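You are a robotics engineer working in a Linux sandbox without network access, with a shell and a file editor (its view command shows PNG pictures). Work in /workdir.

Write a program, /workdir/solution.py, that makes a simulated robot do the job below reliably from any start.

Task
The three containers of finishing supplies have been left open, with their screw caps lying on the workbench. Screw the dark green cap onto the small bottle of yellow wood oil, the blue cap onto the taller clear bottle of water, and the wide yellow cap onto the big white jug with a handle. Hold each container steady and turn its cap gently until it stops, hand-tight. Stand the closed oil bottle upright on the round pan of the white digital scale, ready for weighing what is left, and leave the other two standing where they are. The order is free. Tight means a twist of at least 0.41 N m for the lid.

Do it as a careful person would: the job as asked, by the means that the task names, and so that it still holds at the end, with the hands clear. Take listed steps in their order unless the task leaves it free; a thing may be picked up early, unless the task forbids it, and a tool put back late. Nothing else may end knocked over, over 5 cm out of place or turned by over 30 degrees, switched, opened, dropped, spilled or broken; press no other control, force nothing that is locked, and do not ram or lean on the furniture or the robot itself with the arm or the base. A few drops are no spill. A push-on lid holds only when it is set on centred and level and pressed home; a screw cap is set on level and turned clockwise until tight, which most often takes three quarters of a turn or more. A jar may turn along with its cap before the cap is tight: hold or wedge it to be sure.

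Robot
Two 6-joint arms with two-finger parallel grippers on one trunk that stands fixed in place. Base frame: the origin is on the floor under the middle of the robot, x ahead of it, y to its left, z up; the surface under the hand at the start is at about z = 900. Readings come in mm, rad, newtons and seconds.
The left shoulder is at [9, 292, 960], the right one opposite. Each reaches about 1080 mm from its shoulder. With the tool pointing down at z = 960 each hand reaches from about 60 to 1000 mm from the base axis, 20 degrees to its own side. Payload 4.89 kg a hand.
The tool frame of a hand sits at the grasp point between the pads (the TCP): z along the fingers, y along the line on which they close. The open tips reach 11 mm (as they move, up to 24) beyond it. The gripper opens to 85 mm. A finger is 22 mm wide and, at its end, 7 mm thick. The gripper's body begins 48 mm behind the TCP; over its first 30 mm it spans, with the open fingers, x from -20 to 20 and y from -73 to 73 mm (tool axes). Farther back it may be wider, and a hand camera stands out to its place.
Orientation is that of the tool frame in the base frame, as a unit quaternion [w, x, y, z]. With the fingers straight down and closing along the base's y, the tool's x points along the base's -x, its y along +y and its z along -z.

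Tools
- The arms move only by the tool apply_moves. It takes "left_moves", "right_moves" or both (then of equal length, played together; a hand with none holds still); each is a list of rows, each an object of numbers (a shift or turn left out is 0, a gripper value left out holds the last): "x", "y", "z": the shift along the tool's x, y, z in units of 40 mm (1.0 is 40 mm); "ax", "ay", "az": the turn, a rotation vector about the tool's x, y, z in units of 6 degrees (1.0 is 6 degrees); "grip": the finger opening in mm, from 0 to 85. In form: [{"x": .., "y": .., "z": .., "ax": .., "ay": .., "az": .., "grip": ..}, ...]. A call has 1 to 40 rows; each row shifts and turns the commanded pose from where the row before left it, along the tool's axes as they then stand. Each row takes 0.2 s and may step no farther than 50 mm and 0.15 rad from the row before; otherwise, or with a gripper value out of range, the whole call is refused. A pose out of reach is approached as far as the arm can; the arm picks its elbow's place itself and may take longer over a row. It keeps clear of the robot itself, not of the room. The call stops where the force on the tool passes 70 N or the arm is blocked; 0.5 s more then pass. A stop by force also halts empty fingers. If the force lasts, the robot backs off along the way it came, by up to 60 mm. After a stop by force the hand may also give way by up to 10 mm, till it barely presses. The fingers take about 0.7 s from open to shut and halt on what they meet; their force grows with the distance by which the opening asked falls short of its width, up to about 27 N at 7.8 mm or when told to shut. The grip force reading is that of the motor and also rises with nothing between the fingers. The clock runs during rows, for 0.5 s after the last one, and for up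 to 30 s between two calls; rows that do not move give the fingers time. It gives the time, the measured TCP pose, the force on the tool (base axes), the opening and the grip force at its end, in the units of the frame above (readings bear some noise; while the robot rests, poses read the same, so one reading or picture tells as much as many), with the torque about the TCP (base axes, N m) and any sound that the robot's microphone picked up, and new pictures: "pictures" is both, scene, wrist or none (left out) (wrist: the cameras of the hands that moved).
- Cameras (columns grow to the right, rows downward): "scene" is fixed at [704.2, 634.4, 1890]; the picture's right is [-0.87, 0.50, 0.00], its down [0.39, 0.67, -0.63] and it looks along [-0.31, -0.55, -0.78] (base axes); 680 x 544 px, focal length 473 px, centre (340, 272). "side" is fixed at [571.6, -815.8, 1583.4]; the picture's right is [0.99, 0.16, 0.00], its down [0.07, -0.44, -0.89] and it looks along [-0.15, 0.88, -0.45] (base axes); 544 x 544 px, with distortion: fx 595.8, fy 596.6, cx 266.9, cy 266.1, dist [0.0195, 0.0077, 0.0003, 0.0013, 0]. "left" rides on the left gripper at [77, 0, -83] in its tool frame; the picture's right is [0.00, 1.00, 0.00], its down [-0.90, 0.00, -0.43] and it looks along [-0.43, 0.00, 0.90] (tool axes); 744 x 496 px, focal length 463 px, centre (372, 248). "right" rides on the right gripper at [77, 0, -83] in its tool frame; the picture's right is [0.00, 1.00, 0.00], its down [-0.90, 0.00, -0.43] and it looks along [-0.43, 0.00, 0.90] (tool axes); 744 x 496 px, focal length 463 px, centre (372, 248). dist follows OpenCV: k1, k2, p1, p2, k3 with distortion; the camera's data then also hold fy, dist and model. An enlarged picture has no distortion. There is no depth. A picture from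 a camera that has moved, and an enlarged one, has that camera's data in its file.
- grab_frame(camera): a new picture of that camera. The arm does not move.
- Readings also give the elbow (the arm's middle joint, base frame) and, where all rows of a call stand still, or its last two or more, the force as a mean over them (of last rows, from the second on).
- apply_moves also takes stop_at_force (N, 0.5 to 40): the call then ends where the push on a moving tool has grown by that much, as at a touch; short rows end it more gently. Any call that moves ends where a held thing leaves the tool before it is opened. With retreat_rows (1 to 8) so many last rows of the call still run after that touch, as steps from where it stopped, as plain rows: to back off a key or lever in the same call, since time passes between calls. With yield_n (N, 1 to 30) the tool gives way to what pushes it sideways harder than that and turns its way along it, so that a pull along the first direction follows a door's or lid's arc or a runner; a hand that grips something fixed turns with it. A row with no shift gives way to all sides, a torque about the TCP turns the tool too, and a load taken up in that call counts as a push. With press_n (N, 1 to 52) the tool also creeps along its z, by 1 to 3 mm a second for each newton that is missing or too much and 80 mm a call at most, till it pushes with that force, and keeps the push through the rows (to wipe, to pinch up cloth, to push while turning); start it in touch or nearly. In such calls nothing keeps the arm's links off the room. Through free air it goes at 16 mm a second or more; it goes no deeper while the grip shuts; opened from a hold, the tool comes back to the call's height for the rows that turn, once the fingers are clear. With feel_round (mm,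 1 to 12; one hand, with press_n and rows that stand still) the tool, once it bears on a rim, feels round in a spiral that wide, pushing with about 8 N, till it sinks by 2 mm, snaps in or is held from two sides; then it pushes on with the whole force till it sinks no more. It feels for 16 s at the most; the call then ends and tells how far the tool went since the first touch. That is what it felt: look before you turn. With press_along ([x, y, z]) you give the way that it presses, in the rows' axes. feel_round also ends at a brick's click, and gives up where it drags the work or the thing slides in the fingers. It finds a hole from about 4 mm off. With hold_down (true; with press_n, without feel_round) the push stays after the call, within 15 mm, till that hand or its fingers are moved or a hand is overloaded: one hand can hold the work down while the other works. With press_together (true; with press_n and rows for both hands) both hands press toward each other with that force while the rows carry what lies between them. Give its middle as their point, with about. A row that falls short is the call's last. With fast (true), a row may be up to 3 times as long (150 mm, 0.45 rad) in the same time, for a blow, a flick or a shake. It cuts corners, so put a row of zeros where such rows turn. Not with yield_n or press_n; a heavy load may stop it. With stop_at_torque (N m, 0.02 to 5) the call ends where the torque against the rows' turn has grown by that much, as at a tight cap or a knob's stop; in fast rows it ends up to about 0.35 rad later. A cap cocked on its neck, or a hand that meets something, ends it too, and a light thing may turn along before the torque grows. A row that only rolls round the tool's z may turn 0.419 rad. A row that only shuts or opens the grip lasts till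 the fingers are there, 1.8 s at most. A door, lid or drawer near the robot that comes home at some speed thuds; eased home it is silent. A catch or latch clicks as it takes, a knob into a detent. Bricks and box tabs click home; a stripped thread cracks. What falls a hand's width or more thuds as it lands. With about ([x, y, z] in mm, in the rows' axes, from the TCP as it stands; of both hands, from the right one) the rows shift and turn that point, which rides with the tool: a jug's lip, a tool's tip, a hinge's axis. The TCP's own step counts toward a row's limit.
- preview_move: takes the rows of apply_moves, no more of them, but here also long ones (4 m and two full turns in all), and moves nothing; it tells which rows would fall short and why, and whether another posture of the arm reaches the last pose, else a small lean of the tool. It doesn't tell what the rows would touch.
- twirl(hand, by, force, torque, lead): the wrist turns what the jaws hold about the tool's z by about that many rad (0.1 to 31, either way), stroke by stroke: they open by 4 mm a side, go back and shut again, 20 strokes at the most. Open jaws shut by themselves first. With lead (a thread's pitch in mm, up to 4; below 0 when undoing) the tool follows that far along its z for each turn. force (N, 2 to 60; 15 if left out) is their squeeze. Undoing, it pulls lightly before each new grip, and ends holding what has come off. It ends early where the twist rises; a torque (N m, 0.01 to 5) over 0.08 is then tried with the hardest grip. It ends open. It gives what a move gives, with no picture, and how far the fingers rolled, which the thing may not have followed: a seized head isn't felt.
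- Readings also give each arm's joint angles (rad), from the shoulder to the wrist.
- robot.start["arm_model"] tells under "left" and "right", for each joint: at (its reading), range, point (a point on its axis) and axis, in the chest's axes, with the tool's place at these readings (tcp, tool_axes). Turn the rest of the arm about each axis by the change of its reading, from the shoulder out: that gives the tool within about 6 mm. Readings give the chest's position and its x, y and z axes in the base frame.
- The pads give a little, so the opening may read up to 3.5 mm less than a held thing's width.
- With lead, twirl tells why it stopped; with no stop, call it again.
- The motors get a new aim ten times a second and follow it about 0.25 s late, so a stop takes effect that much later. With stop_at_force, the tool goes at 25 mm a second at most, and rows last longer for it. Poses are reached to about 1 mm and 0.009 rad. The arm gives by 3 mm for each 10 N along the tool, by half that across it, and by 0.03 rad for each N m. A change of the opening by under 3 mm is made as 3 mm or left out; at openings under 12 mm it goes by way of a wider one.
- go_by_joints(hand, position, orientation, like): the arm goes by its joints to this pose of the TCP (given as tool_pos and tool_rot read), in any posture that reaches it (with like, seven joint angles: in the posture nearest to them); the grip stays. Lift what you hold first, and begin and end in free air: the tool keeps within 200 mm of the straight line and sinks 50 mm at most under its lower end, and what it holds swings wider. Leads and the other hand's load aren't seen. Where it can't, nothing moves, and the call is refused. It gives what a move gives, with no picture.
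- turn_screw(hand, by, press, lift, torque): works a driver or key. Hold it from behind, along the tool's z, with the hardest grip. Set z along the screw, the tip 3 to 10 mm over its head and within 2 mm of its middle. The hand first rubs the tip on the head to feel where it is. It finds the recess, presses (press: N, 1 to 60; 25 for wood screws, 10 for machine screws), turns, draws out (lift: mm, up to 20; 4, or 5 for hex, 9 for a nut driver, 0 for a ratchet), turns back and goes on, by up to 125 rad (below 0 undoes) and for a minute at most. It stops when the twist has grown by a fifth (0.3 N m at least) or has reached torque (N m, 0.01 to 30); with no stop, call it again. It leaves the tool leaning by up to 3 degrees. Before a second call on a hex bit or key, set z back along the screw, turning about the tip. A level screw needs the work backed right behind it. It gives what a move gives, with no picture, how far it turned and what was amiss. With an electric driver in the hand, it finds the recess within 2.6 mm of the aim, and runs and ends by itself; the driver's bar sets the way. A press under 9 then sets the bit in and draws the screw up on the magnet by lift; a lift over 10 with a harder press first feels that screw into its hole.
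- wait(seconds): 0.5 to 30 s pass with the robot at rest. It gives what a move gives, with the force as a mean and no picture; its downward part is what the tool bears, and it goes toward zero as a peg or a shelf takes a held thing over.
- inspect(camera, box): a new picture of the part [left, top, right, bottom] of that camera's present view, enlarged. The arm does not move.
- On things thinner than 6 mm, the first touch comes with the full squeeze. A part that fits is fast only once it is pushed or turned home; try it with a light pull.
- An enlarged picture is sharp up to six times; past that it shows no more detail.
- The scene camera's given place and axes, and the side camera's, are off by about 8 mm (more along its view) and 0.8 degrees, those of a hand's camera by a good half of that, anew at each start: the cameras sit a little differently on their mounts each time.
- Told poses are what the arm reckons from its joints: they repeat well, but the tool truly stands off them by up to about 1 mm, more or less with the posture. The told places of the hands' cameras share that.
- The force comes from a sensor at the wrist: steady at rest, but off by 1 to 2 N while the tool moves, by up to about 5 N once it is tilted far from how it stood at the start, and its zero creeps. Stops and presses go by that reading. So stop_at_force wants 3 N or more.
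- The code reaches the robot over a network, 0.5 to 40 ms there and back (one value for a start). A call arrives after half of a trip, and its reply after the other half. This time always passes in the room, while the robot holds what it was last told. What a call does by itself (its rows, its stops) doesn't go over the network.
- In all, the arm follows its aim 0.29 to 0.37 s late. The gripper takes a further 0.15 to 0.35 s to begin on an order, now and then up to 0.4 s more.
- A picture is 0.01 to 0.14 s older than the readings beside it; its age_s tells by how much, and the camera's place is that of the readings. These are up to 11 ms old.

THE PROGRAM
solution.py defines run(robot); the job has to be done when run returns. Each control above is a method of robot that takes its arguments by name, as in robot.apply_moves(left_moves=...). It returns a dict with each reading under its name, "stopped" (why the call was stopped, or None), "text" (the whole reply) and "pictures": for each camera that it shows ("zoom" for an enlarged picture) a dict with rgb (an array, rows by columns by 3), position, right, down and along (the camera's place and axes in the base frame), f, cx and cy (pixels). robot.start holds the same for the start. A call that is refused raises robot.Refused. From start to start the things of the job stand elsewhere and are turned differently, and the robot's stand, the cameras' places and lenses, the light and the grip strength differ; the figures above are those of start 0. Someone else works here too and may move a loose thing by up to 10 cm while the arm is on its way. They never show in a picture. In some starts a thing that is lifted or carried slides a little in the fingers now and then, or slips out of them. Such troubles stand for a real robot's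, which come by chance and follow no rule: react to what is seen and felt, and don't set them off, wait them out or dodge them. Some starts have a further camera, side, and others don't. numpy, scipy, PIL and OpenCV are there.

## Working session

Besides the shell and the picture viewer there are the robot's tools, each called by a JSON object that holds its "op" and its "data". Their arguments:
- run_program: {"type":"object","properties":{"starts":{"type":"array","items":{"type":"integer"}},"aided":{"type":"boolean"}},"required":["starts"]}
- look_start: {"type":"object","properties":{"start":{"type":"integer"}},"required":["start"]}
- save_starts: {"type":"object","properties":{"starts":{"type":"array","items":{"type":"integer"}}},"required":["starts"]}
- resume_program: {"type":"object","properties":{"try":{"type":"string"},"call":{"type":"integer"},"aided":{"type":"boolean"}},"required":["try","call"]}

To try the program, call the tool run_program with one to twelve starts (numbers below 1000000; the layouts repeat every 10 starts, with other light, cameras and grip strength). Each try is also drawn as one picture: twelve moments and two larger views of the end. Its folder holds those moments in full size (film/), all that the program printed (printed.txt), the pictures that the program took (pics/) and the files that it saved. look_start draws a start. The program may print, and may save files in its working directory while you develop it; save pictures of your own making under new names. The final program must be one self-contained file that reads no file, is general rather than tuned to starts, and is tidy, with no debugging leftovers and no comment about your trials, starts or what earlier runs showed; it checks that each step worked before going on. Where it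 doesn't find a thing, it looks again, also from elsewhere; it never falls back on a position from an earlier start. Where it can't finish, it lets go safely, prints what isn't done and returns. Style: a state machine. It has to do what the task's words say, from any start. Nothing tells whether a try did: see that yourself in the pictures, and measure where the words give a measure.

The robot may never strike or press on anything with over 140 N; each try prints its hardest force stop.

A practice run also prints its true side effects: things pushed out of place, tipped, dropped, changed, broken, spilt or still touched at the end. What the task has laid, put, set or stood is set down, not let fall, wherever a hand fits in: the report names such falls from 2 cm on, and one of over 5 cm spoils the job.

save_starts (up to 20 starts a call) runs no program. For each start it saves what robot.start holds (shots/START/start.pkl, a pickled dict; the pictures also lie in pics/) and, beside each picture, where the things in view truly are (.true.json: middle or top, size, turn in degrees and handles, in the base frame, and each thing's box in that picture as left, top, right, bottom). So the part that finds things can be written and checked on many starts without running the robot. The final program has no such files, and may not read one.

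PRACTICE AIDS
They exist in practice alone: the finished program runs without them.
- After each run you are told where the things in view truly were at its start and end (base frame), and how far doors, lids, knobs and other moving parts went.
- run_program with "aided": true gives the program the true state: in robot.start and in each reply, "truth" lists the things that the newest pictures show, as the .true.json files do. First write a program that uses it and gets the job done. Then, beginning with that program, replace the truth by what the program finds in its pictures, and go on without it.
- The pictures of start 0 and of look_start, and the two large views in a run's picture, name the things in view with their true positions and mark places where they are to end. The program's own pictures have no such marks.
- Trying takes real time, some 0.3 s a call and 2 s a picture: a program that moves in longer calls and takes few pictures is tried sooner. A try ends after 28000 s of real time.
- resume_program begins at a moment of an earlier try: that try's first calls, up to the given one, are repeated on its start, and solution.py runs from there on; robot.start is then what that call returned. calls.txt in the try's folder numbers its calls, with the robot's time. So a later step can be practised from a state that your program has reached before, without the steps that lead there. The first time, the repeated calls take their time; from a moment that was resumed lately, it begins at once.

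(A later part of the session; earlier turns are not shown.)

```bash
cd /workdir/dev; cat build.sh; ./build.sh; wc -l /workdir/solution.py; sed -n 1,420p /workdir/solution.py
```

```text
#!/bin/sh
cd /workdir/dev; cat p1_model.py p2_plan.py p3a_view.py p3b_find.py p3c_eyes.py p4_hands.py p5_job.py "$@" > ../solution.py; python -m py_compile ../solution.py && wc -l ../solution.py
1684 ../solution.py
1684 /workdir/solution.py
"""Screw the caps onto the oil bottle, the water bottle and the jug, then stand the oil on the scale.

One hand holds a container while the other sets its cap on and turns it to its stop.
Things are found in the hand cameras' pictures, and every move is checked against a model
of both arms and of what stands on the bench. Lengths are in mm, in the base frame.
"""
import functools
import heapq
import itertools
from dataclasses import dataclass, replace

import cv2
import numpy as np
from scipy.optimize import least_squares
from scipy.spatial.distance import cdist
from scipy.spatial.transform import Rotation

HANDS = ("left", "right")
UP = np.array([0.0, 0.0, 1.0])
BENCH = 900.0
OPEN = 85.0
TIGHT = 0.41      # N m
FIRM = 0.18       # from this twist on, a cap is in the last part of its thread
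THREAD = 3.3      # how far a cap sinks as it is screwed down
CAP_GRASP = 25.5  # height of the TCP over the rim of a cap that it holds
TOP_UP, ON_SIDE, TOP_DOWN = range(3)  # how a cap lies, in quarter turns from the right way up


class Setback(Exception):
    """A step did not work out; the job goes on from a safe state."""


# ---------------------------------------------------------------- the things of the job

@dataclass
class Mark:
    """A level circle by which a thing is seen: a thin ring, or the top of a solid with a wall of that depth."""
    colour: str
    radius: float
    height: float
    wall: float = None


@dataclass(eq=False)
class Thing:
    """Something on the bench. Each block is (offset along it, half length, half width, rounding, top)."""
    name: str
    radius: float
    height: float
    blocks: tuple
    top: Mark
    xy: np.ndarray = None
    foot: float = BENCH
    yaw: float = 0.0

    def mark(self):
        return self.top

    def shape(self):
        return self.blocks

    def at(self, height):
        return np.array([*self.xy, self.foot + height])

    def spot(self, along, across, height):
        return self.at(height) + turn(self.yaw) @ [along, across, 0.0]


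@dataclass(eq=False)
class Cap(Thing):
    depth: float = 0.0       # how far it sinks over the neck before the thread takes
    stop_twist: float = 0.0  # a twist (N m) that only the thread's end stop gives
    fallen: bool = False     # whether it has ever slipped out, and so may lie any way up
    lie: int = TOP_UP        # on its side, its top faces toward yaw

    def shape(self):
        return ((0, self.height / 2, self.radius, 0, 2 * self.radius),) if self.lie == ON_SIDE else self.blocks

    def top_way(self):
        angle = self.lie * np.pi / 2
        return turn(self.yaw) @ [np.sin(angle), 0.0, np.cos(angle)]

    def middle(self, lie):
        """The height of its middle over the bench when it lies this way."""
        return self.radius if lie == ON_SIDE else self.height / 2


@dataclass(eq=False)
class Container(Thing):
    cap: Cap = None
    handle: float = 0.0      # from the neck to the upright bar of a handle
    grip_heights: tuple = ()
    twist: float = 0.0       # what its cap has been tightened to (N m)
    closed: bool = False

    def mark(self):
        seat = self.height - self.cap.depth - (THREAD if self.twist else 0.0)
        return replace(self.cap.top, height=seat + self.cap.top.height) if self.closed else self.top


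def round_blocks(*steps):
    return tuple((0.0, 0.0, 0.0, radius, top) for radius, top in steps)


def make_things():
    """The oil bottle, the water bottle, the jug and the scale, not yet located."""
    green = Cap("dark green cap", 17, 16, round_blocks((17, 16)), Mark("green", 16.6, 15.5, 15.5), depth=9.5, stop_twist=0.58)
    blue = Cap("blue cap", 17, 16, round_blocks((17, 16)), Mark("blue", 16.6, 15.5, 15.5), depth=9.5, stop_twist=0.58)
    yellow = Cap("yellow cap", 24, 22, round_blocks((24, 22)), Mark("yellow", 22.8, 20.5, 20.5), depth=16, stop_twist=0.92)
    oil = Container("oil bottle", 30, 148, round_blocks((30, 104), (25, 116), (17, 152)),
                    Mark("green ring", 15.2, 131), cap=green, grip_heights=(58, 72))
    water = Container("water bottle", 37, 188, round_blocks((37, 138), (31, 149), (24, 160), (17, 192)),
                      Mark("blue ring", 15.2, 171), cap=blue, grip_heights=(85, 105))
    jug = Container("jug", 12, 268, ((-28, 42, 44, 15, 210), (-14, 38, 30, 15, 226), (0, 0, 0, 38, 246),
                                     (0, 0, 0, 24, 272), (50, 20, 44, 15, 142), (48, 21, 0, 12, 232)),
                    Mark("dark", 21, 255, 10), cap=yellow, handle=69, grip_heights=(180,))
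    scale = Thing("scale", 73, 37, round_blocks((165, 38)), Mark("white", 73, 37, 0))
    return oil, water, jug, scale


# ---------------------------------------------------------------- poses and the arms' model

def turn(yaw):
    cos, sin = np.cos(yaw), np.sin(yaw)
    return np.array([[cos, -sin, 0.0], [sin, cos, 0.0], [0.0, 0.0, 1.0]])


def wrapped(angle):
    return (angle + np.pi) % (2 * np.pi) - np.pi


def aimed(azimuth, dip, camera_up=False):
    """Tool axes with the fingers pointing toward azimuth, dipped below the level, closing level."""
    z = turn(azimuth) @ [np.cos(dip), 0.0, -np.sin(dip)]
    y = turn(azimuth) @ [0.0, -1.0 if camera_up else 1.0, 0.0]
    return np.column_stack([np.cross(y, z), y, z])


def downward(azimuth):
    """Tool axes with the fingers straight down and the camera looking toward azimuth."""
    return aimed(azimuth, np.pi / 2)


def other(hand):
    return HANDS[1 - HANDS.index(hand)]


@functools.lru_cache(maxsize=None)
def hand_spheres(opening):
    """The gripper as rows of x, y, z, radius in the tool frame; the first PADS of them are its pads."""
    tip = np.interp(opening, [0, 34, 48, 60, 74, 85], [24, 23, 21.5, 19, 15, 11])
    half = opening / 2
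    rows = [(x, side * (half + 6.5), tip - back, 7)
            for side in (-1, 1) for x in (-4.5, 4.5) for back in (6, 15, 25, 35)]
    for side, t in itertools.product((-1, 1), np.linspace(0, 1, 4)):
        outer = (1 - t) * np.array([half + 22, tip - 52]) + t * np.array([53 + 0.12 * opening, -63 - 0.3 * opening])
        inner = (1 - t) * np.array([half + 7, tip - 45]) + t * np.array([13, -80])
        rows += [(0, side * outer[0], outer[1], 14)] + [(x, side * inner[0], inner[1], 9) for x in (-11, 11)]
    rows += [(x, y, -60, 12) for x in (-8, 8) for y in (-15, 0, 15)]
    rows += [(0, -18, -84, 26), (0, 18, -84, 26), (0, 0, -118, 39), (0, 0, -145, 40)]
    rows += [(82, 0, -100, 22), (55, 0, -115, 10)]
    rows += [(-42, y, z, 15) for y in (-7, 7) for z in (-94, -114)]
    return np.array(rows, float)


PADS = 16
HAND = len(hand_spheres(OPEN))
FOREARM, ELBOW, SHOULDER, LOAD = HAND + np.array([11, 19, 29, 32])  # where each part begins among an arm's spheres


class Arm:
    """Kinematics of one arm, elbow up and wrist unflipped; the left is the mirror image of the right."""
    UPPER, FORE, SIDEWAYS, WRIST, TOOL = 425.0, 392.0, 134.0, 100.0, 242.0
    # Swinging outward any farther would bring the shoulder to the bench's edge, and bending, the hand to its wrist.
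    LOW = np.array([-0.36, -0.75, 0.30, -1.05, 0.33, -2.95])
    HIGH = np.array([1.60, 1.45, 2.70, 4.60, 2.485, 2.95])
    LEVERS = np.array([900.0, 900.0, 600.0, 350.0, 300.0, 110.0])

    def __init__(self, hand, start):
        self.mirror = np.array([1.0, -1.0 if hand == "left" else 1.0, 1.0])
        self.base = (np.array(start["chest position"]) + start["arm_model"][hand]["point"][0]) * self.mirror

    def links(self, joints):
        """For rows of joint angles: the TCPs, the tool axes and the links as (from, to, radius, count)."""
        swing, lift, elbow, pitch, bend, roll = np.atleast_2d(joints).T[:, :, None]
        ahead = np.cos(swing) * [1, 0, 0] + np.sin(swing) * [0, 1, 0]
        inward = np.cross(UP, ahead)
        upper = np.sin(lift) * ahead + np.cos(lift) * UP
        fore = np.sin(lift + elbow) * ahead + np.cos(lift + elbow) * UP
        link = np.cos(lift + elbow - pitch) * ahead - np.sin(lift + elbow - pitch) * UP
        z = np.cos(bend) * inward + np.sin(bend) * np.cross(inward, link)
        x = -np.cos(roll) * link - np.sin(roll) * np.cross(z, link)
        shoulder, knee = self.base + 138 * inward, self.base + self.UPPER * upper
        wrist1 = knee + self.FORE * fore
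        wrist2 = wrist1 + self.SIDEWAYS * inward
        wrist3 = wrist2 + self.WRIST * link
        links = [(wrist3 - 25 * z, wrist3 + 70 * z, 42, 4),
                 (wrist2 - 22 * link, wrist2 + 55 * link, 44, 3),
                 (wrist1, wrist1 + 90 * inward, 45, 4),
                 (knee + 7 * inward + 45 * fore, wrist1 + 7 * inward - 40 * fore, 44, 8),
                 (knee, knee + 160 * inward, 76, 4),
                 (shoulder + 110 * upper, shoulder + 375 * upper, 70, 6),
                 (shoulder - 138 * inward, shoulder, 90, 3)]
        axes = np.stack([x, np.cross(z, x), z], axis=2) * np.outer(self.mirror, self.mirror)
        return (wrist3 + self.TOOL * z) * self.mirror, axes, links

    def outreach(self, joints):
        """For rows of joint angles, how far the wrist is out from the shoulder's upright axis."""
        _, lift, elbow, pitch, _, _ = np.atleast_2d(joints).T
        return self.UPPER * np.sin(lift) + self.FORE * np.sin(lift + elbow) + self.WRIST * np.cos(lift + elbow - pitch)

    def spheres(self, joints, opening, load=()):
        """Centres (one set for each row of joints) and radii: of the hand, the wrist, the arm and the load."""
        tcp, axes, links = self.links(joints)
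        carried = np.vstack([hand_spheres(opening), *load])
        placed = tcp[:, None] + carried[:, :3] @ axes.transpose(0, 2, 1)
        along = [np.linspace(a, b, count, axis=1) * self.mirror for a, b, _, count in links]
        radii = [np.full(count, radius) for _, _, radius, count in links]
        return (np.concatenate([placed[:, :HAND], *along, placed[:, HAND:]], axis=1),
                np.concatenate([carried[:HAND, 3], *radii, carried[HAND:, 3]]))

    def joints(self, position, axes):
        """The joint angles for a tool pose, or None where it is out of reach."""
        x, z = axes[:, 0] * self.mirror, axes[:, 2] * self.mirror
        wrist3 = position * self.mirror - self.TOOL * z - self.base
        distance = np.hypot(*wrist3[:2])
        if distance < 1.5 * self.SIDEWAYS:
            return None
        swing = np.arctan2(wrist3[1], wrist3[0]) - np.arcsin(self.SIDEWAYS / distance)
        ahead = np.array([np.cos(swing), np.sin(swing), 0.0])
        bend = np.arccos(np.clip(z[1] * ahead[0] - z[0] * ahead[1], -1, 1))
        slope = np.arctan2(-z @ ahead, -z[2])
        link = np.cos(slope) * ahead - np.sin(slope) * UP
        wrist1 = wrist3 - self.WRIST * link
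        out, up = wrist1 @ ahead, wrist1[2]
        cosine = (out ** 2 + up ** 2 - self.UPPER ** 2 - self.FORE ** 2) / (2 * self.UPPER * self.FORE)
        elbow = np.arccos(np.clip(cosine, -1, 1))
        lift = np.arctan2(out, up) - np.arctan2(self.FORE * np.sin(elbow), self.UPPER + self.FORE * np.cos(elbow))
        inward = np.array([-ahead[1], ahead[0], 0.0])
        across = np.cos(bend) * (-np.sin(slope) * ahead - np.cos(slope) * UP) - np.sin(bend) * inward
        roll = np.arctan2(-x @ across, -x @ link)
        joints = np.array([swing, lift, elbow, lift + elbow - slope, bend, roll])
        return joints if np.all((joints >= self.LOW) & (joints <= self.HIGH)) else None


def poses_between(start, end, count):
    """count poses on the straight way from one pose to another, both included."""
    twist = Rotation.from_matrix(start[1].T @ end[1]).as_rotvec()
    return [(start[0] + t * (end[0] - start[0]), start[1] @ Rotation.from_rotvec(t * twist).as_matrix())
            for t in np.linspace(0, 1, count)]


def separation(start, end):
    """Distance and angle between two poses."""
    return np.linalg.norm(end[0] - start[0]), Rotation.from_matrix(start[1].T @ end[1]).magnitude()


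def raised(pose, height):
    return pose[0] + height * UP, pose[1]


def backed(pose, distance):
    return pose[0] - distance * pose[1][:, 2], pose[1]


# ---------------------------------------------------------------- planning

ROOMY = 25.0  # clearance for travelling
SNUG = 4.0    # least clearance for slow, straight moves
OFF_NECK = 35.0  # how far a hand rises to be clear of a neck and its cap
OVER_PAN = 24.0  # leaves room for a bottle that slides in the fingers
UPRIGHT, LEANING, TIPPING = (0,), (0, 15, 30, 45), (30, 45, 60)  # leans of the fingers on a cap, in degrees
CAMERA = np.array([77.0, 0.0, -83.0])
CAMERA_AXES = np.array([[0, 1, 0], [-0.9, 0, -0.43], [-0.43, 0, 0.9]]).T
ROLLS = np.radians(np.arange(-165, 166, 15))
MAST = np.array([(-90, 0, z, 40) for z in range(900, 1450, 50)] + [(-65, 0, 1510, 135)], float)


def comfort(room):
    """A score for a clearance: the first millimetres count most."""
    return 25 * (1 - np.exp(-room / 15))


def in_sight(pose, points, mark):
    """For each point, the chance that a mark there is seen: in the picture, past the fingers and not too aslant."""
    rays = points - pose[0] - pose[1] @ CAMERA
    right, down, depth = (rays @ pose[1] @ CAMERA_AXES).T
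    margin = mark.radius + 8
    right, up, down = (np.abs(right) + margin) / depth, (margin - down) / depth, (down + margin) / depth
    shown = (depth > 0) & (right < 0.78) & (up < 0.52) & (down < np.where(right < 0.3, 0.52, 0.2))
    return shown * np.interp(np.hypot(*rays.T[:2]) / -rays.T[2], (0.6, 1.2), (0.85, 0.2))


@dataclass
class Hold:
    """How a hand takes a container: it comes along its z from ready to pose, then grips or presses."""
    hand: str
    pose: tuple
    ready: tuple
    opening: float
    closed: float  # the opening while it holds; 0 for a press with shut fingers
    score: float

    def retreat(self, pose):
        """Where the hand draws back to if it lets go at this pose."""
        return pose[0] + pose[1] @ self.pose[1].T @ (self.ready[0] - self.pose[0]), pose[1]


@dataclass
class Pick:
    """How a hand takes a cap. Its poses are given from the bench under the cap, as it is taken and as it is laid down."""
    hand: str
    azimuth: float
    taken: tuple
    laid: tuple
    lie: int  # how the cap then lies
    score: float


@dataclass
class Capping:
    """Which hand turns the cap, between which two angles of its wrist, and how the other holds."""
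    hand: str
    first_roll: float
    last_roll: float
    hold: Hold
    score: float


class Planner:
    """Knows where the arms and the things are, and finds grips and ways between them."""

    def __init__(self, start, things, scale):
        self.arms = {hand: Arm(hand, start) for hand in HANDS}
        self.things = things
        self.scale = scale
        self.used = []  # places where things have stood
        self.random = np.random.default_rng(0)
        self.whim = np.zeros(6)

    def vary(self, amount):
        """Takes a random liking for some postures, so that a plan that keeps failing gives way to another."""
        self.whim = self.random.normal(0, amount, 6)

    def rest(self, hand):
        return np.array([330.0, 330.0 if hand == "left" else -330.0, 1350.0]), downward(0.0)

    def blocks(self, things):
        """Rows of x, y, yaw, half length, half width, rounding and top."""
        return np.array([(*thing.spot(offset, 0, 0)[:2], thing.yaw, length, width, rounding, thing.foot + top)
                         for thing in things if thing.xy is not None
                         for offset, length, width, rounding, top in thing.shape()]).reshape(-1, 7)

    def back_of_bench(self):
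        """The wall, and the strip before it to either side of the scale where odds and ends stand."""
        if self.scale.xy is None:
            return np.empty((0, 7))
        x, y = self.scale.xy
        return np.array([(x + 600, y, 0, 490, 3000, 0, 3000),
                         (x + 430, y + 1200, 0, 500, 1000, 0, BENCH + 330),
                         (x + 430, y - 1500, 0, 500, 1000, 0, BENCH + 110)], float)

    @staticmethod
    def gaps(centres, radii, blocks):
        """For each sphere, its distance from the nearest block."""
        x, y, yaw, length, width, rounding, top = blocks.T
        dx, dy = centres[..., :1] - x, centres[..., 1:2] - y
        u = np.abs(dx * np.cos(yaw) + dy * np.sin(yaw)) - length
        v = np.abs(dy * np.cos(yaw) - dx * np.sin(yaw)) - width
        side = np.hypot(np.maximum(u, 0), np.maximum(v, 0)) - rounding
        above = centres[..., 2:] - top
        distance = np.hypot(np.maximum(side, 0), np.maximum(above, 0)) + np.minimum(np.maximum(side, above), 0)
        return distance.min(axis=-1, initial=1e3) - radii

    @staticmethod
    def apart(first, second):
        """For each set of the first spheres, the least gap to the second ones."""
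        (centres, radii), (others, other_radii) = first, second
        gaps = (cdist(centres.reshape(-1, 3), others.reshape(-1, 3)) - other_radii).min(axis=1)
        return (gaps.reshape(centres.shape[:2]) - radii).min(axis=1)

    def clearance(self, hand, joints, opening, load=(), partner=None, touching=None):
        """For each row of joints, the least gap to anything; the pads and the load may meet touching."""
        centres, radii = spheres = self.arms[hand].spheres(joints, opening, load)
        body, arm = slice(PADS, LOAD), slice(FOREARM, LOAD)
        blocks = np.vstack([self.blocks(t for t in self.things if t is not touching), self.back_of_bench()])
        gaps = self.gaps(centres, radii, blocks)
        headroom = centres[..., 2] - radii - BENCH
        headroom[:, PADS:SHOULDER] -= 14
        headroom[:, HAND:ELBOW] -= 16
        headroom[:, SHOULDER:LOAD] = np.inf
        if touching is None:
            gaps = np.minimum(gaps, headroom)
        else:
            near = self.gaps(centres[:, body], radii[body], self.blocks([touching])) + 8
            gaps[:, body] = np.minimum(gaps[:, body], np.minimum(near, headroom[:, body]))
        own = np.linalg.norm(centres[:, :HAND, None] - centres[:, None, arm], axis=3) - radii[:HAND, None] - radii[arm]
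        least = np.min([gaps.min(axis=1), own.min(axis=(1, 2)) - 20, self.apart(spheres, (MAST[:, :3], MAST[:, 3])),
                        self.arms[hand].outreach(joints) - 150], axis=0)
        return least if partner is None else np.minimum(least, self.apart(spheres, partner))

    def along(self, hand, poses, opening, **context):
        """The least clearance on straight moves through these poses; -inf where the arm can't follow."""
        way = [poses[0]]
        for start, end in zip(poses, poses[1:]):
            distance, angle = separation(start, end)
            way += poses_between(start, end, 2 + int(max(distance / 25, angle / 0.12)))[1:]
        joints = []
        for pose in way:
            joints.append(self.arms[hand].joints(*pose))
            if joints[-1] is None or np.abs(joints[-1] - joints[-2:][0]).max() > 0.6:
                return -np.inf
        return self.clearance(hand, np.array(joints), opening, **context).min()

    def free_height(self, hand, pose, opening, **context):
        """How far straight above a pose the hand has room to travel."""
        best = (-np.inf, 0)
        for height in range(0, 400, 20):
            room = self.along(hand, [raised(pose, height)], opening, **context)
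            if room >= ROOMY:
```

```bash
sed -n 420,800p /workdir/solution.py
```

```text
            if room >= ROOMY:
                return height
            if room == -np.inf or room < min(best[0], 0):
                break
            best = max(best, (room - 0.01 * height, height))
        return best[1]

    def route(self, hand, start, goal, opening, count=45, **context):
        """Joint angles to pass through from start to goal (a lazy search over a few way points), or None."""
        arm = self.arms[hand]
        margin = min(ROOMY, self.clearance(hand, [start, goal], opening, **context).min()) - 3
        ends = [(tcp, axes) for tcp, axes in zip(*arm.links([start, goal])[:2])]
        hints = [arm.joints(*raised(backed(end, back), height)) for end in ends
                 for back, height in ((0, 70), (0, 150), (0, 260), (80, 0), (160, 0), (120, 120), (160, 260))]
        mixed = start + self.random.random((4 * count, 1)) * (goal - start)
        scattered = mixed + self.random.normal([0, -0.3, 0, 0, 0, 0], [0.3, 0.3, 0.35, 0.4, 0.3, 0.5], mixed.shape)
        extra = [arm.joints(*self.rest(hand))] + [q for q in hints if q is not None] + list(scattered)
        extra = np.clip(extra, arm.LOW, arm.HIGH)
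        nodes = np.vstack([start, goal, extra[self.clearance(hand, extra, opening, **context) > margin + 3][:count]])
        cost = cdist(nodes * arm.LEVERS, nodes * arm.LEVERS) + 50
        queue, reached = [(0.0, 0.0, (0,))], set()
        while queue:
            _, spent, path = heapq.heappop(queue)
            if path[-1] in reached:
                continue
            if len(path) > 1:
                a, b = nodes[list(path[-2:])]
                steps = np.linspace(a, b, 3 + int(np.abs(b - a) @ arm.LEVERS / 30))
                if any(self.clearance(hand, part, opening, **context).min() < margin for part in (steps[3::6], steps)
                       if len(part)):
                    continue
            if path[-1] == 1:
                return nodes[list(path)]
            reached.add(path[-1])
            for node in set(range(len(nodes))) - reached:
                total = spent + cost[path[-1], node]
                heapq.heappush(queue, (total + cost[node, 1], total, path + (node,)))
        return self.route(hand, start, goal, opening, 130, **context) if count < 130 else None

    def parked(self, hand):
        return self.arms[hand].spheres(self.arms[hand].joints(*self.rest(hand)), OPEN)

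    def swept(self, hold):
        """The spheres that an arm fills as it takes a hold or gives it up."""
        arm = self.arms[hold.hand]
        centres, radii = arm.spheres([arm.joints(*hold.pose), arm.joints(*hold.ready)], hold.opening)
        return np.vstack(centres), np.tile(radii, 2)

    def ease(self, hand, joints):
        """A score that is high for a posture near the resting one and well inside the joints' ranges."""
        slack = min(np.minimum(joints - Arm.LOW, Arm.HIGH - joints).min(), 0.25)
        return 30 * slack + joints @ self.whim - np.abs(joints - self.arms[hand].joints(*self.rest(hand))) @ [2, 1, 1, 2, 1, 1]

    def places(self, step):
        """Points of the bench between the places where the containers and caps have been found."""
        ends = zip(np.min(self.used, axis=0), np.max(self.used, axis=0))
        return np.array(list(itertools.product(*(np.arange(low, high + step, step) for low, high in ends))))

    def room_at(self, places, things):
        """How far each of these points of the bench is from these things and from the back of the bench."""
        return self.gaps(np.insert(places, 2, BENCH + 10, axis=1), 0, np.vstack([self.blocks(things), self.back_of_bench()]))

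    def free_spot(self, hand, height, azimuths):
        """Downward poses, one for each azimuth, at a roomy place; None if there is none."""
        best = (-np.inf, None)
        for x, y in self.places(40):
            poses = [(np.array([x, y, BENCH + height]), downward(azimuth)) for azimuth in azimuths]
            joints = [self.arms[hand].joints(*pose) for pose in poses]
            if all(q is not None for q in joints):
                room = self.clearance(hand, np.array(joints), OPEN, partner=self.parked(other(hand))).min()
                score = min(room, 50) + self.ease(hand, np.mean(joints, axis=0)) - 0.03 * x
                if room >= ROOMY and score > best[0]:
                    best = (score, poses)
        return best[1]

    def cap_place(self, cap, pick, near, turners, **context):
        """Where to put a held cap down in the open, so that its next step can be taken: the hand's pose and the cap."""
        places = self.places(30)
        room = self.room_at(places, self.things)
        shared = [all(arm.joints(np.array([*xy, BENCH + CAP_GRASP]), downward(0)) is not None for arm in self.arms.values())
                  for xy in places]
        scores = np.minimum(room, 130) + 60 * np.array(shared) - 0.1 * np.linalg.norm(places - near, axis=1)
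        scores += self.random.normal(0, 1 + np.abs(self.whim).mean(), len(places))
        found = []
        for xy, swing in itertools.product(places[np.argsort(-scores)[:60]], np.radians((0, 45, -45, 90, -90, 135, -135, 180))):
            pose = np.array([*xy, BENCH]) + turn(swing) @ pick.laid[0], turn(swing) @ pick.laid[1]
            if self.along(pick.hand, [raised(pose, 14), backed(raised(pose, 14), 80)], **context) >= 8:
                laid = replace(cap, xy=xy, yaw=pick.azimuth + swing + np.pi, lie=pick.lie)
                found.append((pose, laid))
                if self.cap_pick(laid, *((turners, UPRIGHT) if laid.lie == TOP_UP else (HANDS, TIPPING))):
                    return found[-1]
        return found[0] if found else None

    def cap_pick(self, cap, hands, leans):
        """The best way to take a cap off the bench with the fingers at one of these leans, or None.

        Tipping swings them over to the opposite lean, which turns the cap a quarter turn toward the right way up."""
        tipping = leans == TIPPING
        picks, lie = [], cap.lie - tipping
        azimuths = np.radians(range(0, 360, 15)) if cap.lie != ON_SIDE else [cap.yaw + np.pi]
        leans = np.union1d(leans, np.negative(leans)) if lie == cap.lie == ON_SIDE else leans
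        for hand, lean, azimuth, camera_up in itertools.product(hands, np.radians(leans), azimuths, (False, True)):
            axes, laid_axes = (aimed(azimuth, np.pi / 2 - lean + swing, camera_up) for swing in (0, tipping * np.pi / 2))
            flat_axes = laid_axes if cap.lie == ON_SIDE else axes
            pinch = (9.5 + np.abs(flat_axes[2]) @ [7, 0, 3.5] - cap.height / 2) * flat_axes[2] - [0, 0, 12.5]
            pinch = np.array([0, 0, -16]) if lie == cap.lie == ON_SIDE else pinch
            taken, laid = (cap.middle(cap.lie) * UP + axes @ pinch, axes), (cap.middle(lie) * UP + laid_axes @ pinch, laid_axes)
            pose = cap.at(0) + taken[0], axes
            room = self.along(hand, [pose, backed(pose, 80)], 2 * cap.radius + 18, touching=cap, partner=self.parked(other(hand)))
            if room >= SNUG and min(axes[2, 0], laid_axes[2, 0]) > -0.72:
                joints, aslant = self.arms[hand].joints(*pose), abs(np.arcsin(axes[2, 0]) - 0.5)
                score = comfort(room) + joints @ self.whim - 2 * abs(joints[5]) - 5 * abs(lean) - 15 * aslant
                picks.append(Pick(hand, azimuth, taken, laid, lie, score))
        return max(picks, key=lambda pick: pick.score, default=None)

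    def grip_poses(self, container):
        """Side grips on a bottle's body or on the jug's handle."""
        for azimuth, dip, height, camera_up in itertools.product(
                np.radians(range(0, 360, 10)), np.radians((20, 28, 38)), container.grip_heights, (False, True)):
            axes = aimed(azimuth, dip, camera_up)
            if not container.handle:
                short = max(0.0, container.radius + 4 - 48 * np.cos(dip) + 20 * np.sin(dip))
                if short < 11:
                    yield container.at(height) - short * (turn(azimuth) @ [1, 0, 0]), axes
            elif np.cos(azimuth - container.yaw) < -0.4:
                yield container.spot(container.handle, 0, height) - 8 * axes[:, 2], axes

    def press_poses(self, jug):
        """Poses that put the shut fingertips on the jug's sloping shoulder, opposite its handle."""
        for azimuth, dip, across, camera_up in itertools.product(
                np.radians(range(0, 360, 10)), np.radians((35, 45, 55)), (-18, 0, 18), (False, True)):
            axes = aimed(azimuth, dip, camera_up)
            if np.cos(azimuth - jug.yaw) > -0.6:
                yield jug.spot(-64, across, 227) - 22 * axes[:, 2], axes

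    def holds(self, hand, container):
        """Ways for this hand to hold a container where it stands, the best first."""
        opening = 46.0 if container.handle else OPEN
        options = [(pose, raised(backed(pose, container.radius + 48), 0 if container.handle else 20), opening, 2 * container.radius)
                   for pose in self.grip_poses(container)]
        if container.handle:
            options += [(pose, raised(backed(pose, 30), 25), 0.0, 0.0) for pose in self.press_poses(container)]
        found = []
        for pose, ready, opening, closed in options:
            joints = self.arms[hand].joints(*pose)
            if joints is None or self.clearance(hand, joints, opening, touching=container)[0] < SNUG:
                continue
            room = min(self.along(hand, [pose, ready], opening, touching=container),
                       self.along(hand, [ready, raised(ready, 60)], opening))
            if room >= SNUG:
                score = comfort(room) + self.ease(hand, joints) + (8 if closed else 0)
                found.append(Hold(hand, pose, ready, opening, closed, score))
        return sorted(found, key=lambda hold: -hold.score)

    def over_neck(self, hand, container, roll, height=0.0):
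        """The pose that holds the cap this high over its seat, with the wrist at this angle; None out of reach."""
        position = container.at(container.height - container.cap.depth + CAP_GRASP + height)
        joints = next((q for q in (self.arms[hand].joints(position, downward(a)) for a in (0, 1)) if q is not None), None)
        if joints is None:
            return None
        return position, self.arms[hand].links([*joints[:5], roll])[1][0]

    def capping(self, container, hand):
        """The best way for this hand to turn a container's cap while the other holds it, or None."""
        if self.over_neck(hand, container, 0.0, 2 * OFF_NECK) is None:
            return None
        cap, arm, holder, plans = container.cap, self.arms[hand], self.arms[other(hand)], []
        joints = np.array([arm.joints(*self.over_neck(hand, container, roll, height))
                           for height in (0, OFF_NECK) for roll in ROLLS])
        alone = self.clearance(hand, joints, 2 * cap.radius + 12, touching=container)
        spheres = arm.spheres(joints, 2 * cap.radius + 12)
        for hold in self.holds(other(hand), container)[:60]:
            room = np.minimum(alone, self.apart(spheres, holder.spheres(holder.joints(*hold.pose), hold.closed)) - 4)
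            room, strokes = room.reshape(2, -1).min(axis=0), []
            for steps in (4, 6, 8):
                for first in range(len(ROLLS) - steps):
                    least = room[first:first + steps + 1].min()
                    ends = ROLLS[[first, first + steps]]
                    if least >= SNUG:
                        score = hold.score + comfort(least) + steps / 2 - abs(ends.mean() - self.whim[5] / 4)
                        strokes.append(Capping(hand, *(ends[::-1] if hand == "left" else ends), hold, score))
            plans += heapq.nlargest(1, strokes, key=lambda plan: plan.score)
        load = [(0, 0, CAP_GRASP - cap.height / 2, cap.radius + 2)]
        for plan in sorted(plans, key=lambda plan: -plan.score):
            if self.viewpoint(hand, container, 2 * cap.radius, load, self.swept(plan.hold)):
                return plan
        return None

    def viewpoint(self, hand, thing, opening, load=(), partner=None):
        """A pose from which the hand's camera has a close and open view of a thing, or None."""
        best, target = (-np.inf, None), thing.at(thing.mark().height)
        blocks = self.blocks(t for t in self.things if t is not thing)
        stations = ((-25, 95), (-25, 130), (0, 170)) if load else ((0, 95), (20, 130), (60, 170), (120, 220), (170, 290))
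        for (back, height), azimuth in itertools.product(stations, np.radians(range(0, 360, 15))):
            pose = target + turn(azimuth) @ [-back, 0, height], downward(azimuth)
            joints = self.arms[hand].joints(*pose)
            if joints is None:
                continue
            room = self.clearance(hand, joints, opening, load, partner)[0]
            ray = np.linspace(target, pose[0] + pose[1] @ CAMERA, 14)[None, 1:], np.linspace(thing.radius, 5, 13)
            sight = min(self.gaps(*ray, blocks).min(), self.apart(ray, partner)[0])
            sight += 30 * (in_sight(pose, target, thing.mark()) - 0.85)
            score = min(room, ROOMY + 5) + 2 * min(sight, 8) - 0.08 * (back + height) + self.ease(hand, joints)
            if room >= 15 and score > best[0]:
                best = (score, pose)
        return best[1]

    def pan(self):
        return self.scale.at(self.scale.height)

    def carry_way(self, hold, bottle, goal, partner):
        """A score and upright poses that take a held bottle low over the bench to a goal, or None.

        To the scale's pan there are two more: up beside the scale, and over the pan."""
        axes, foot, climbs = hold.pose[1], bottle.at(0), goal[2] > BENCH
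        load = [(*(axes.T @ (bottle.at(height) - hold.pose[0])), bottle.radius + 3) for height in range(30, 150, 25)]
        toward, low, high = np.arctan2(*(foot - goal)[1::-1]), bottle.foot + 16, goal[2] + OVER_PAN

        def holding(xy, z, swing):
            return np.array([*xy[:2], z]) + turn(swing) @ (hold.pose[0] - foot), turn(swing) @ axes

        ways = []
        for swing in np.radians((0, -25, 25, -50, 50, -90, 90, -130, 130)):
            end = holding(goal, goal[2], swing)
            at_end = self.along(hold.hand, [end, raised(hold.retreat(end), 12)], OPEN, partner=partner, touching=bottle)
            for side, detour in itertools.product((0, 0.5, -0.5, 1.0, -1.0) if climbs else (0,), (0, 90, -90, 170, -170)):
                if at_end < SNUG or len(ways) >= 6:
                    break
                beside = goal + turn(toward + side) @ [215 * climbs, 0, 0]
                middle = (foot + beside) / 2 + turn(toward) @ [0, detour, 0]
                poses = [holding(foot, low, 0), holding(middle, low, swing / 2), holding(beside, low, swing)]
                poses += [holding(beside, high, swing), holding(goal, high, swing)] if climbs else []
                room = min(at_end, self.along(hold.hand, poses, hold.closed, load=load, partner=partner, touching=bottle))
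                if room >= SNUG:
                    ease = self.ease(hold.hand, self.arms[hold.hand].joints(*end))
                    ways.append((comfort(room) + ease - 2 * abs(swing) - 2 * abs(side) - 0.02 * abs(detour), poses))
        return max(ways, key=lambda way: way[0], default=None)

    def carrying(self, bottle, goal):
        """The best side grip, with the camera over the cap, for taking the bottle to a goal; or None."""
        plans = []
        for hand in HANDS:
            watching = [hold for hold in self.holds(hand, bottle) if hold.pose[1][2, 0] > 0 and hold.pose[1][2, 2] < -0.4]
            for hold in watching[:30]:
                way = len(plans) < 4 and self.carry_way(hold, bottle, goal, self.parked(other(hand)))
                if way:
                    plans.append((hold.score + way[0], hold))
        return max(plans, key=lambda plan: plan[0], default=(0, None))[1]

    def workable(self, bottle):
        """Whether a bottle can be capped where it stands, and then taken to the scale."""
        capped = bottle.twist >= TIGHT or any(self.capping(bottle, hand) for hand in HANDS)
        return capped and self.carrying(bottle, self.pan()) is not None

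    def better_place(self, bottle):
        """A workable place on the bench that a bottle can be carried to, or None."""
        places, home = self.places(50), (bottle.xy, bottle.foot)
        room = self.room_at(places, [thing for thing in self.things if thing is not bottle])
        scores = np.minimum(room, 150) - 0.15 * np.linalg.norm(places - bottle.xy, axis=1) - 0.2 * np.abs(places[:, 1] - 100)
        for xy in places[np.argsort(-scores)[:25]]:
            bottle.xy, bottle.foot = xy, BENCH
            workable = self.workable(bottle)
            bottle.xy, bottle.foot = home
            if workable and self.carrying(bottle, np.append(xy, BENCH)):
                return np.append(xy, BENCH)
        return None


class Search:
    """Keeps track of where the wanted things may still be, and picks the lookouts that are likeliest to show them."""

    def __init__(self, planner, things):
        spots = np.array(list(itertools.product(range(200, 950, 40), range(-600, 601, 40))), float)
        self.spots, self.chances = {}, {}
        for thing in things:
            places, chances = spots, 1 / (1 + ((np.abs(spots - [480, 0]) / [250, 400]) ** 4).sum(axis=1))
            if thing.xy is not None:
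                chances = np.append(0.03 * chances + np.exp(-np.linalg.norm(spots - thing.xy, axis=1) / 70), 150)
                places = np.vstack([spots, thing.xy])
            self.spots[thing] = np.insert(places, 2, thing.foot + thing.mark().height, axis=1)
            self.chances[thing] = chances
        self.lookouts = []
        for hand, x, y, azimuth in itertools.product(HANDS, (330, 420, 520, 590, 650), (130, 230, 330, 410), (0, -60, 60)):
            pose = np.array([x, y if hand == "left" else -y, 1350.0]), downward(np.radians(azimuth))
            if planner.along(hand, [pose], OPEN, partner=planner.parked(other(hand))) >= ROOMY:
                self.lookouts.append((hand, pose, {t: in_sight(pose, self.spots[t], t.mark()) for t in things}))

    def wanted(self):
        return list(self.chances)

    def found(self, things):
        for thing in things:
            del self.chances[thing]

    def next_lookout(self, poses):
        def worth(lookout):
            hand, pose, sights = lookout
            distance, angle = separation(poses[hand], pose)
            gain = sum(chances @ sights[thing] / chances.sum() for thing, chances in self.chances.items())
            return gain / (1 + 0.2 * (distance > 20) + distance / 1500 + angle / 4)

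        hand, pose, sights = self.lookouts.pop(int(np.argmax([worth(lookout) for lookout in self.lookouts])))
        for thing in self.chances:
            self.chances[thing] *= 1 - sights[thing]
        return hand, pose


# ---------------------------------------------------------------- pictures

GREY = (1 / 3, 1 / 3, 1 / 3)


def values_at(image, pixels):
    return cv2.remap(image, pixels.astype(np.float32), None, cv2.INTER_LINEAR, borderValue=np.nan)


class View:
    """A picture from a hand's camera. The mount is the camera's error: a shift and a turn in its own axes."""

    def __init__(self, hand, picture, mount, fingers):
        self.hand = hand
        self.told = np.array(picture["position"]), np.column_stack([picture[k] for k in ("right", "down", "along")])
        self.focal, self.centre = picture["f"], np.array([picture["cx"], picture["cy"]]) - 0.5
        self.logs = np.log(picture["rgb"].astype(np.float32) + 8)
        self.remount(mount)
        self.hidden = np.zeros(self.logs.shape[:2], np.uint8)
        centres, radii = fingers
        for pixel, radius, depth in zip(self.pixels(centres), radii, (centres - self.place) @ self.axes[:, 2]):
            if depth > 2 * radius:
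                cv2.circle(self.hidden, tuple(map(int, pixel)), int(self.focal * radius / depth), 1, -1)

    def remount(self, mount):
        place, axes = self.told
        self.place, self.axes = place + axes @ mount[:3], axes @ Rotation.from_rotvec(mount[3:]).as_matrix()

    def pixels(self, points):
        local = (points - self.place) @ self.axes
        return self.centre + self.focal * local[..., :2] / np.maximum(local[..., 2:], 1.0)

    def on_level(self, pixels, z):
        """Where the rays through these pixels meet the level z."""
        rays = np.insert((pixels - self.centre) / self.focal, 2, 1.0, axis=-1) @ self.axes.T
        return self.place + rays * (z - self.place[2]) / np.minimum(rays[..., 2:], -0.05)

    def shade(self, weights, blur=0.7):
        """A weighted sum of the logarithms of red, green and blue; NaN where the fingers are in the way."""
        image = cv2.GaussianBlur(self.logs @ np.float32(weights), (0, 0), blur)
        return np.where(self.hidden, np.nan, image)

    def sample(self, image, points):
        """The image's values at an array of points; NaN outside the picture."""
        return values_at(image, self.pixels(points).reshape(-1, points.shape[-2], 2)).reshape(points.shape[:-1])

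    def flat(self, image, corner, size, z):
        """The image as it lies on the level z, a pixel to the mm: columns run along x from the corner, rows along y."""
        lens = np.array([[self.focal, 0, self.centre[0]], [0, self.focal, self.centre[1]], [0, 0, 1]])
        mapping = lens @ self.axes.T @ np.column_stack([[1, 0, 0], [0, 1, 0], [*corner, z] - self.place])
        return cv2.warpPerspective(image, mapping, tuple(size), flags=cv2.INTER_LINEAR | cv2.WARP_INVERSE_MAP,
                                   borderValue=np.nan)


def wood_matches(views):
    """Spots of the bench's grain that two views both show, as (view, pixels, other view, pixels)."""
    corner = np.mean([view.place[:2] for view in views], axis=0) - [220, 420]
    grains = []
    for view in views:
        image = view.flat(view.shade(GREY), corner, (720, 840), BENCH)
        seen = np.isfinite(image)
        image = np.where(seen, image, np.nanmean(image)).astype(np.float32)
        grain = np.tanh(12 * (cv2.GaussianBlur(image, (0, 0), 1.0) - cv2.GaussianBlur(image, (0, 0), 5.0)))
        grains.append((grain, cv2.erode(seen.astype(np.uint8), np.ones((61, 61)), borderValue=0)))
    half, reach, matches = 20, 24, []
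    for (first, (grain, seen)), (second, (other_grain, other_seen)) in itertools.combinations(zip(views, grains), 2):
        shared = np.pad((seen & other_seen)[half + reach:-half - reach, half + reach:-half - reach], half + reach)
        corners, pairs = cv2.goodFeaturesToTrack(grain, 150, 0.01, 24, mask=shared, blockSize=15), []
        for column, row in [] if corners is None else corners[:, 0].astype(int):
            patch = grain[row - half:row + half + 1, column - half:column + half + 1]
            area = other_grain[row - half - reach:row + half + reach + 1, column - half - reach:column + half + reach + 1]
            likeness = cv2.matchTemplate(area, patch, cv2.TM_CCOEFF_NORMED)
            _, best, _, (i, j) = cv2.minMaxLoc(likeness)
            if best > 0.6 and 0 < min(i, j) and max(i, j) < 2 * reach:
```

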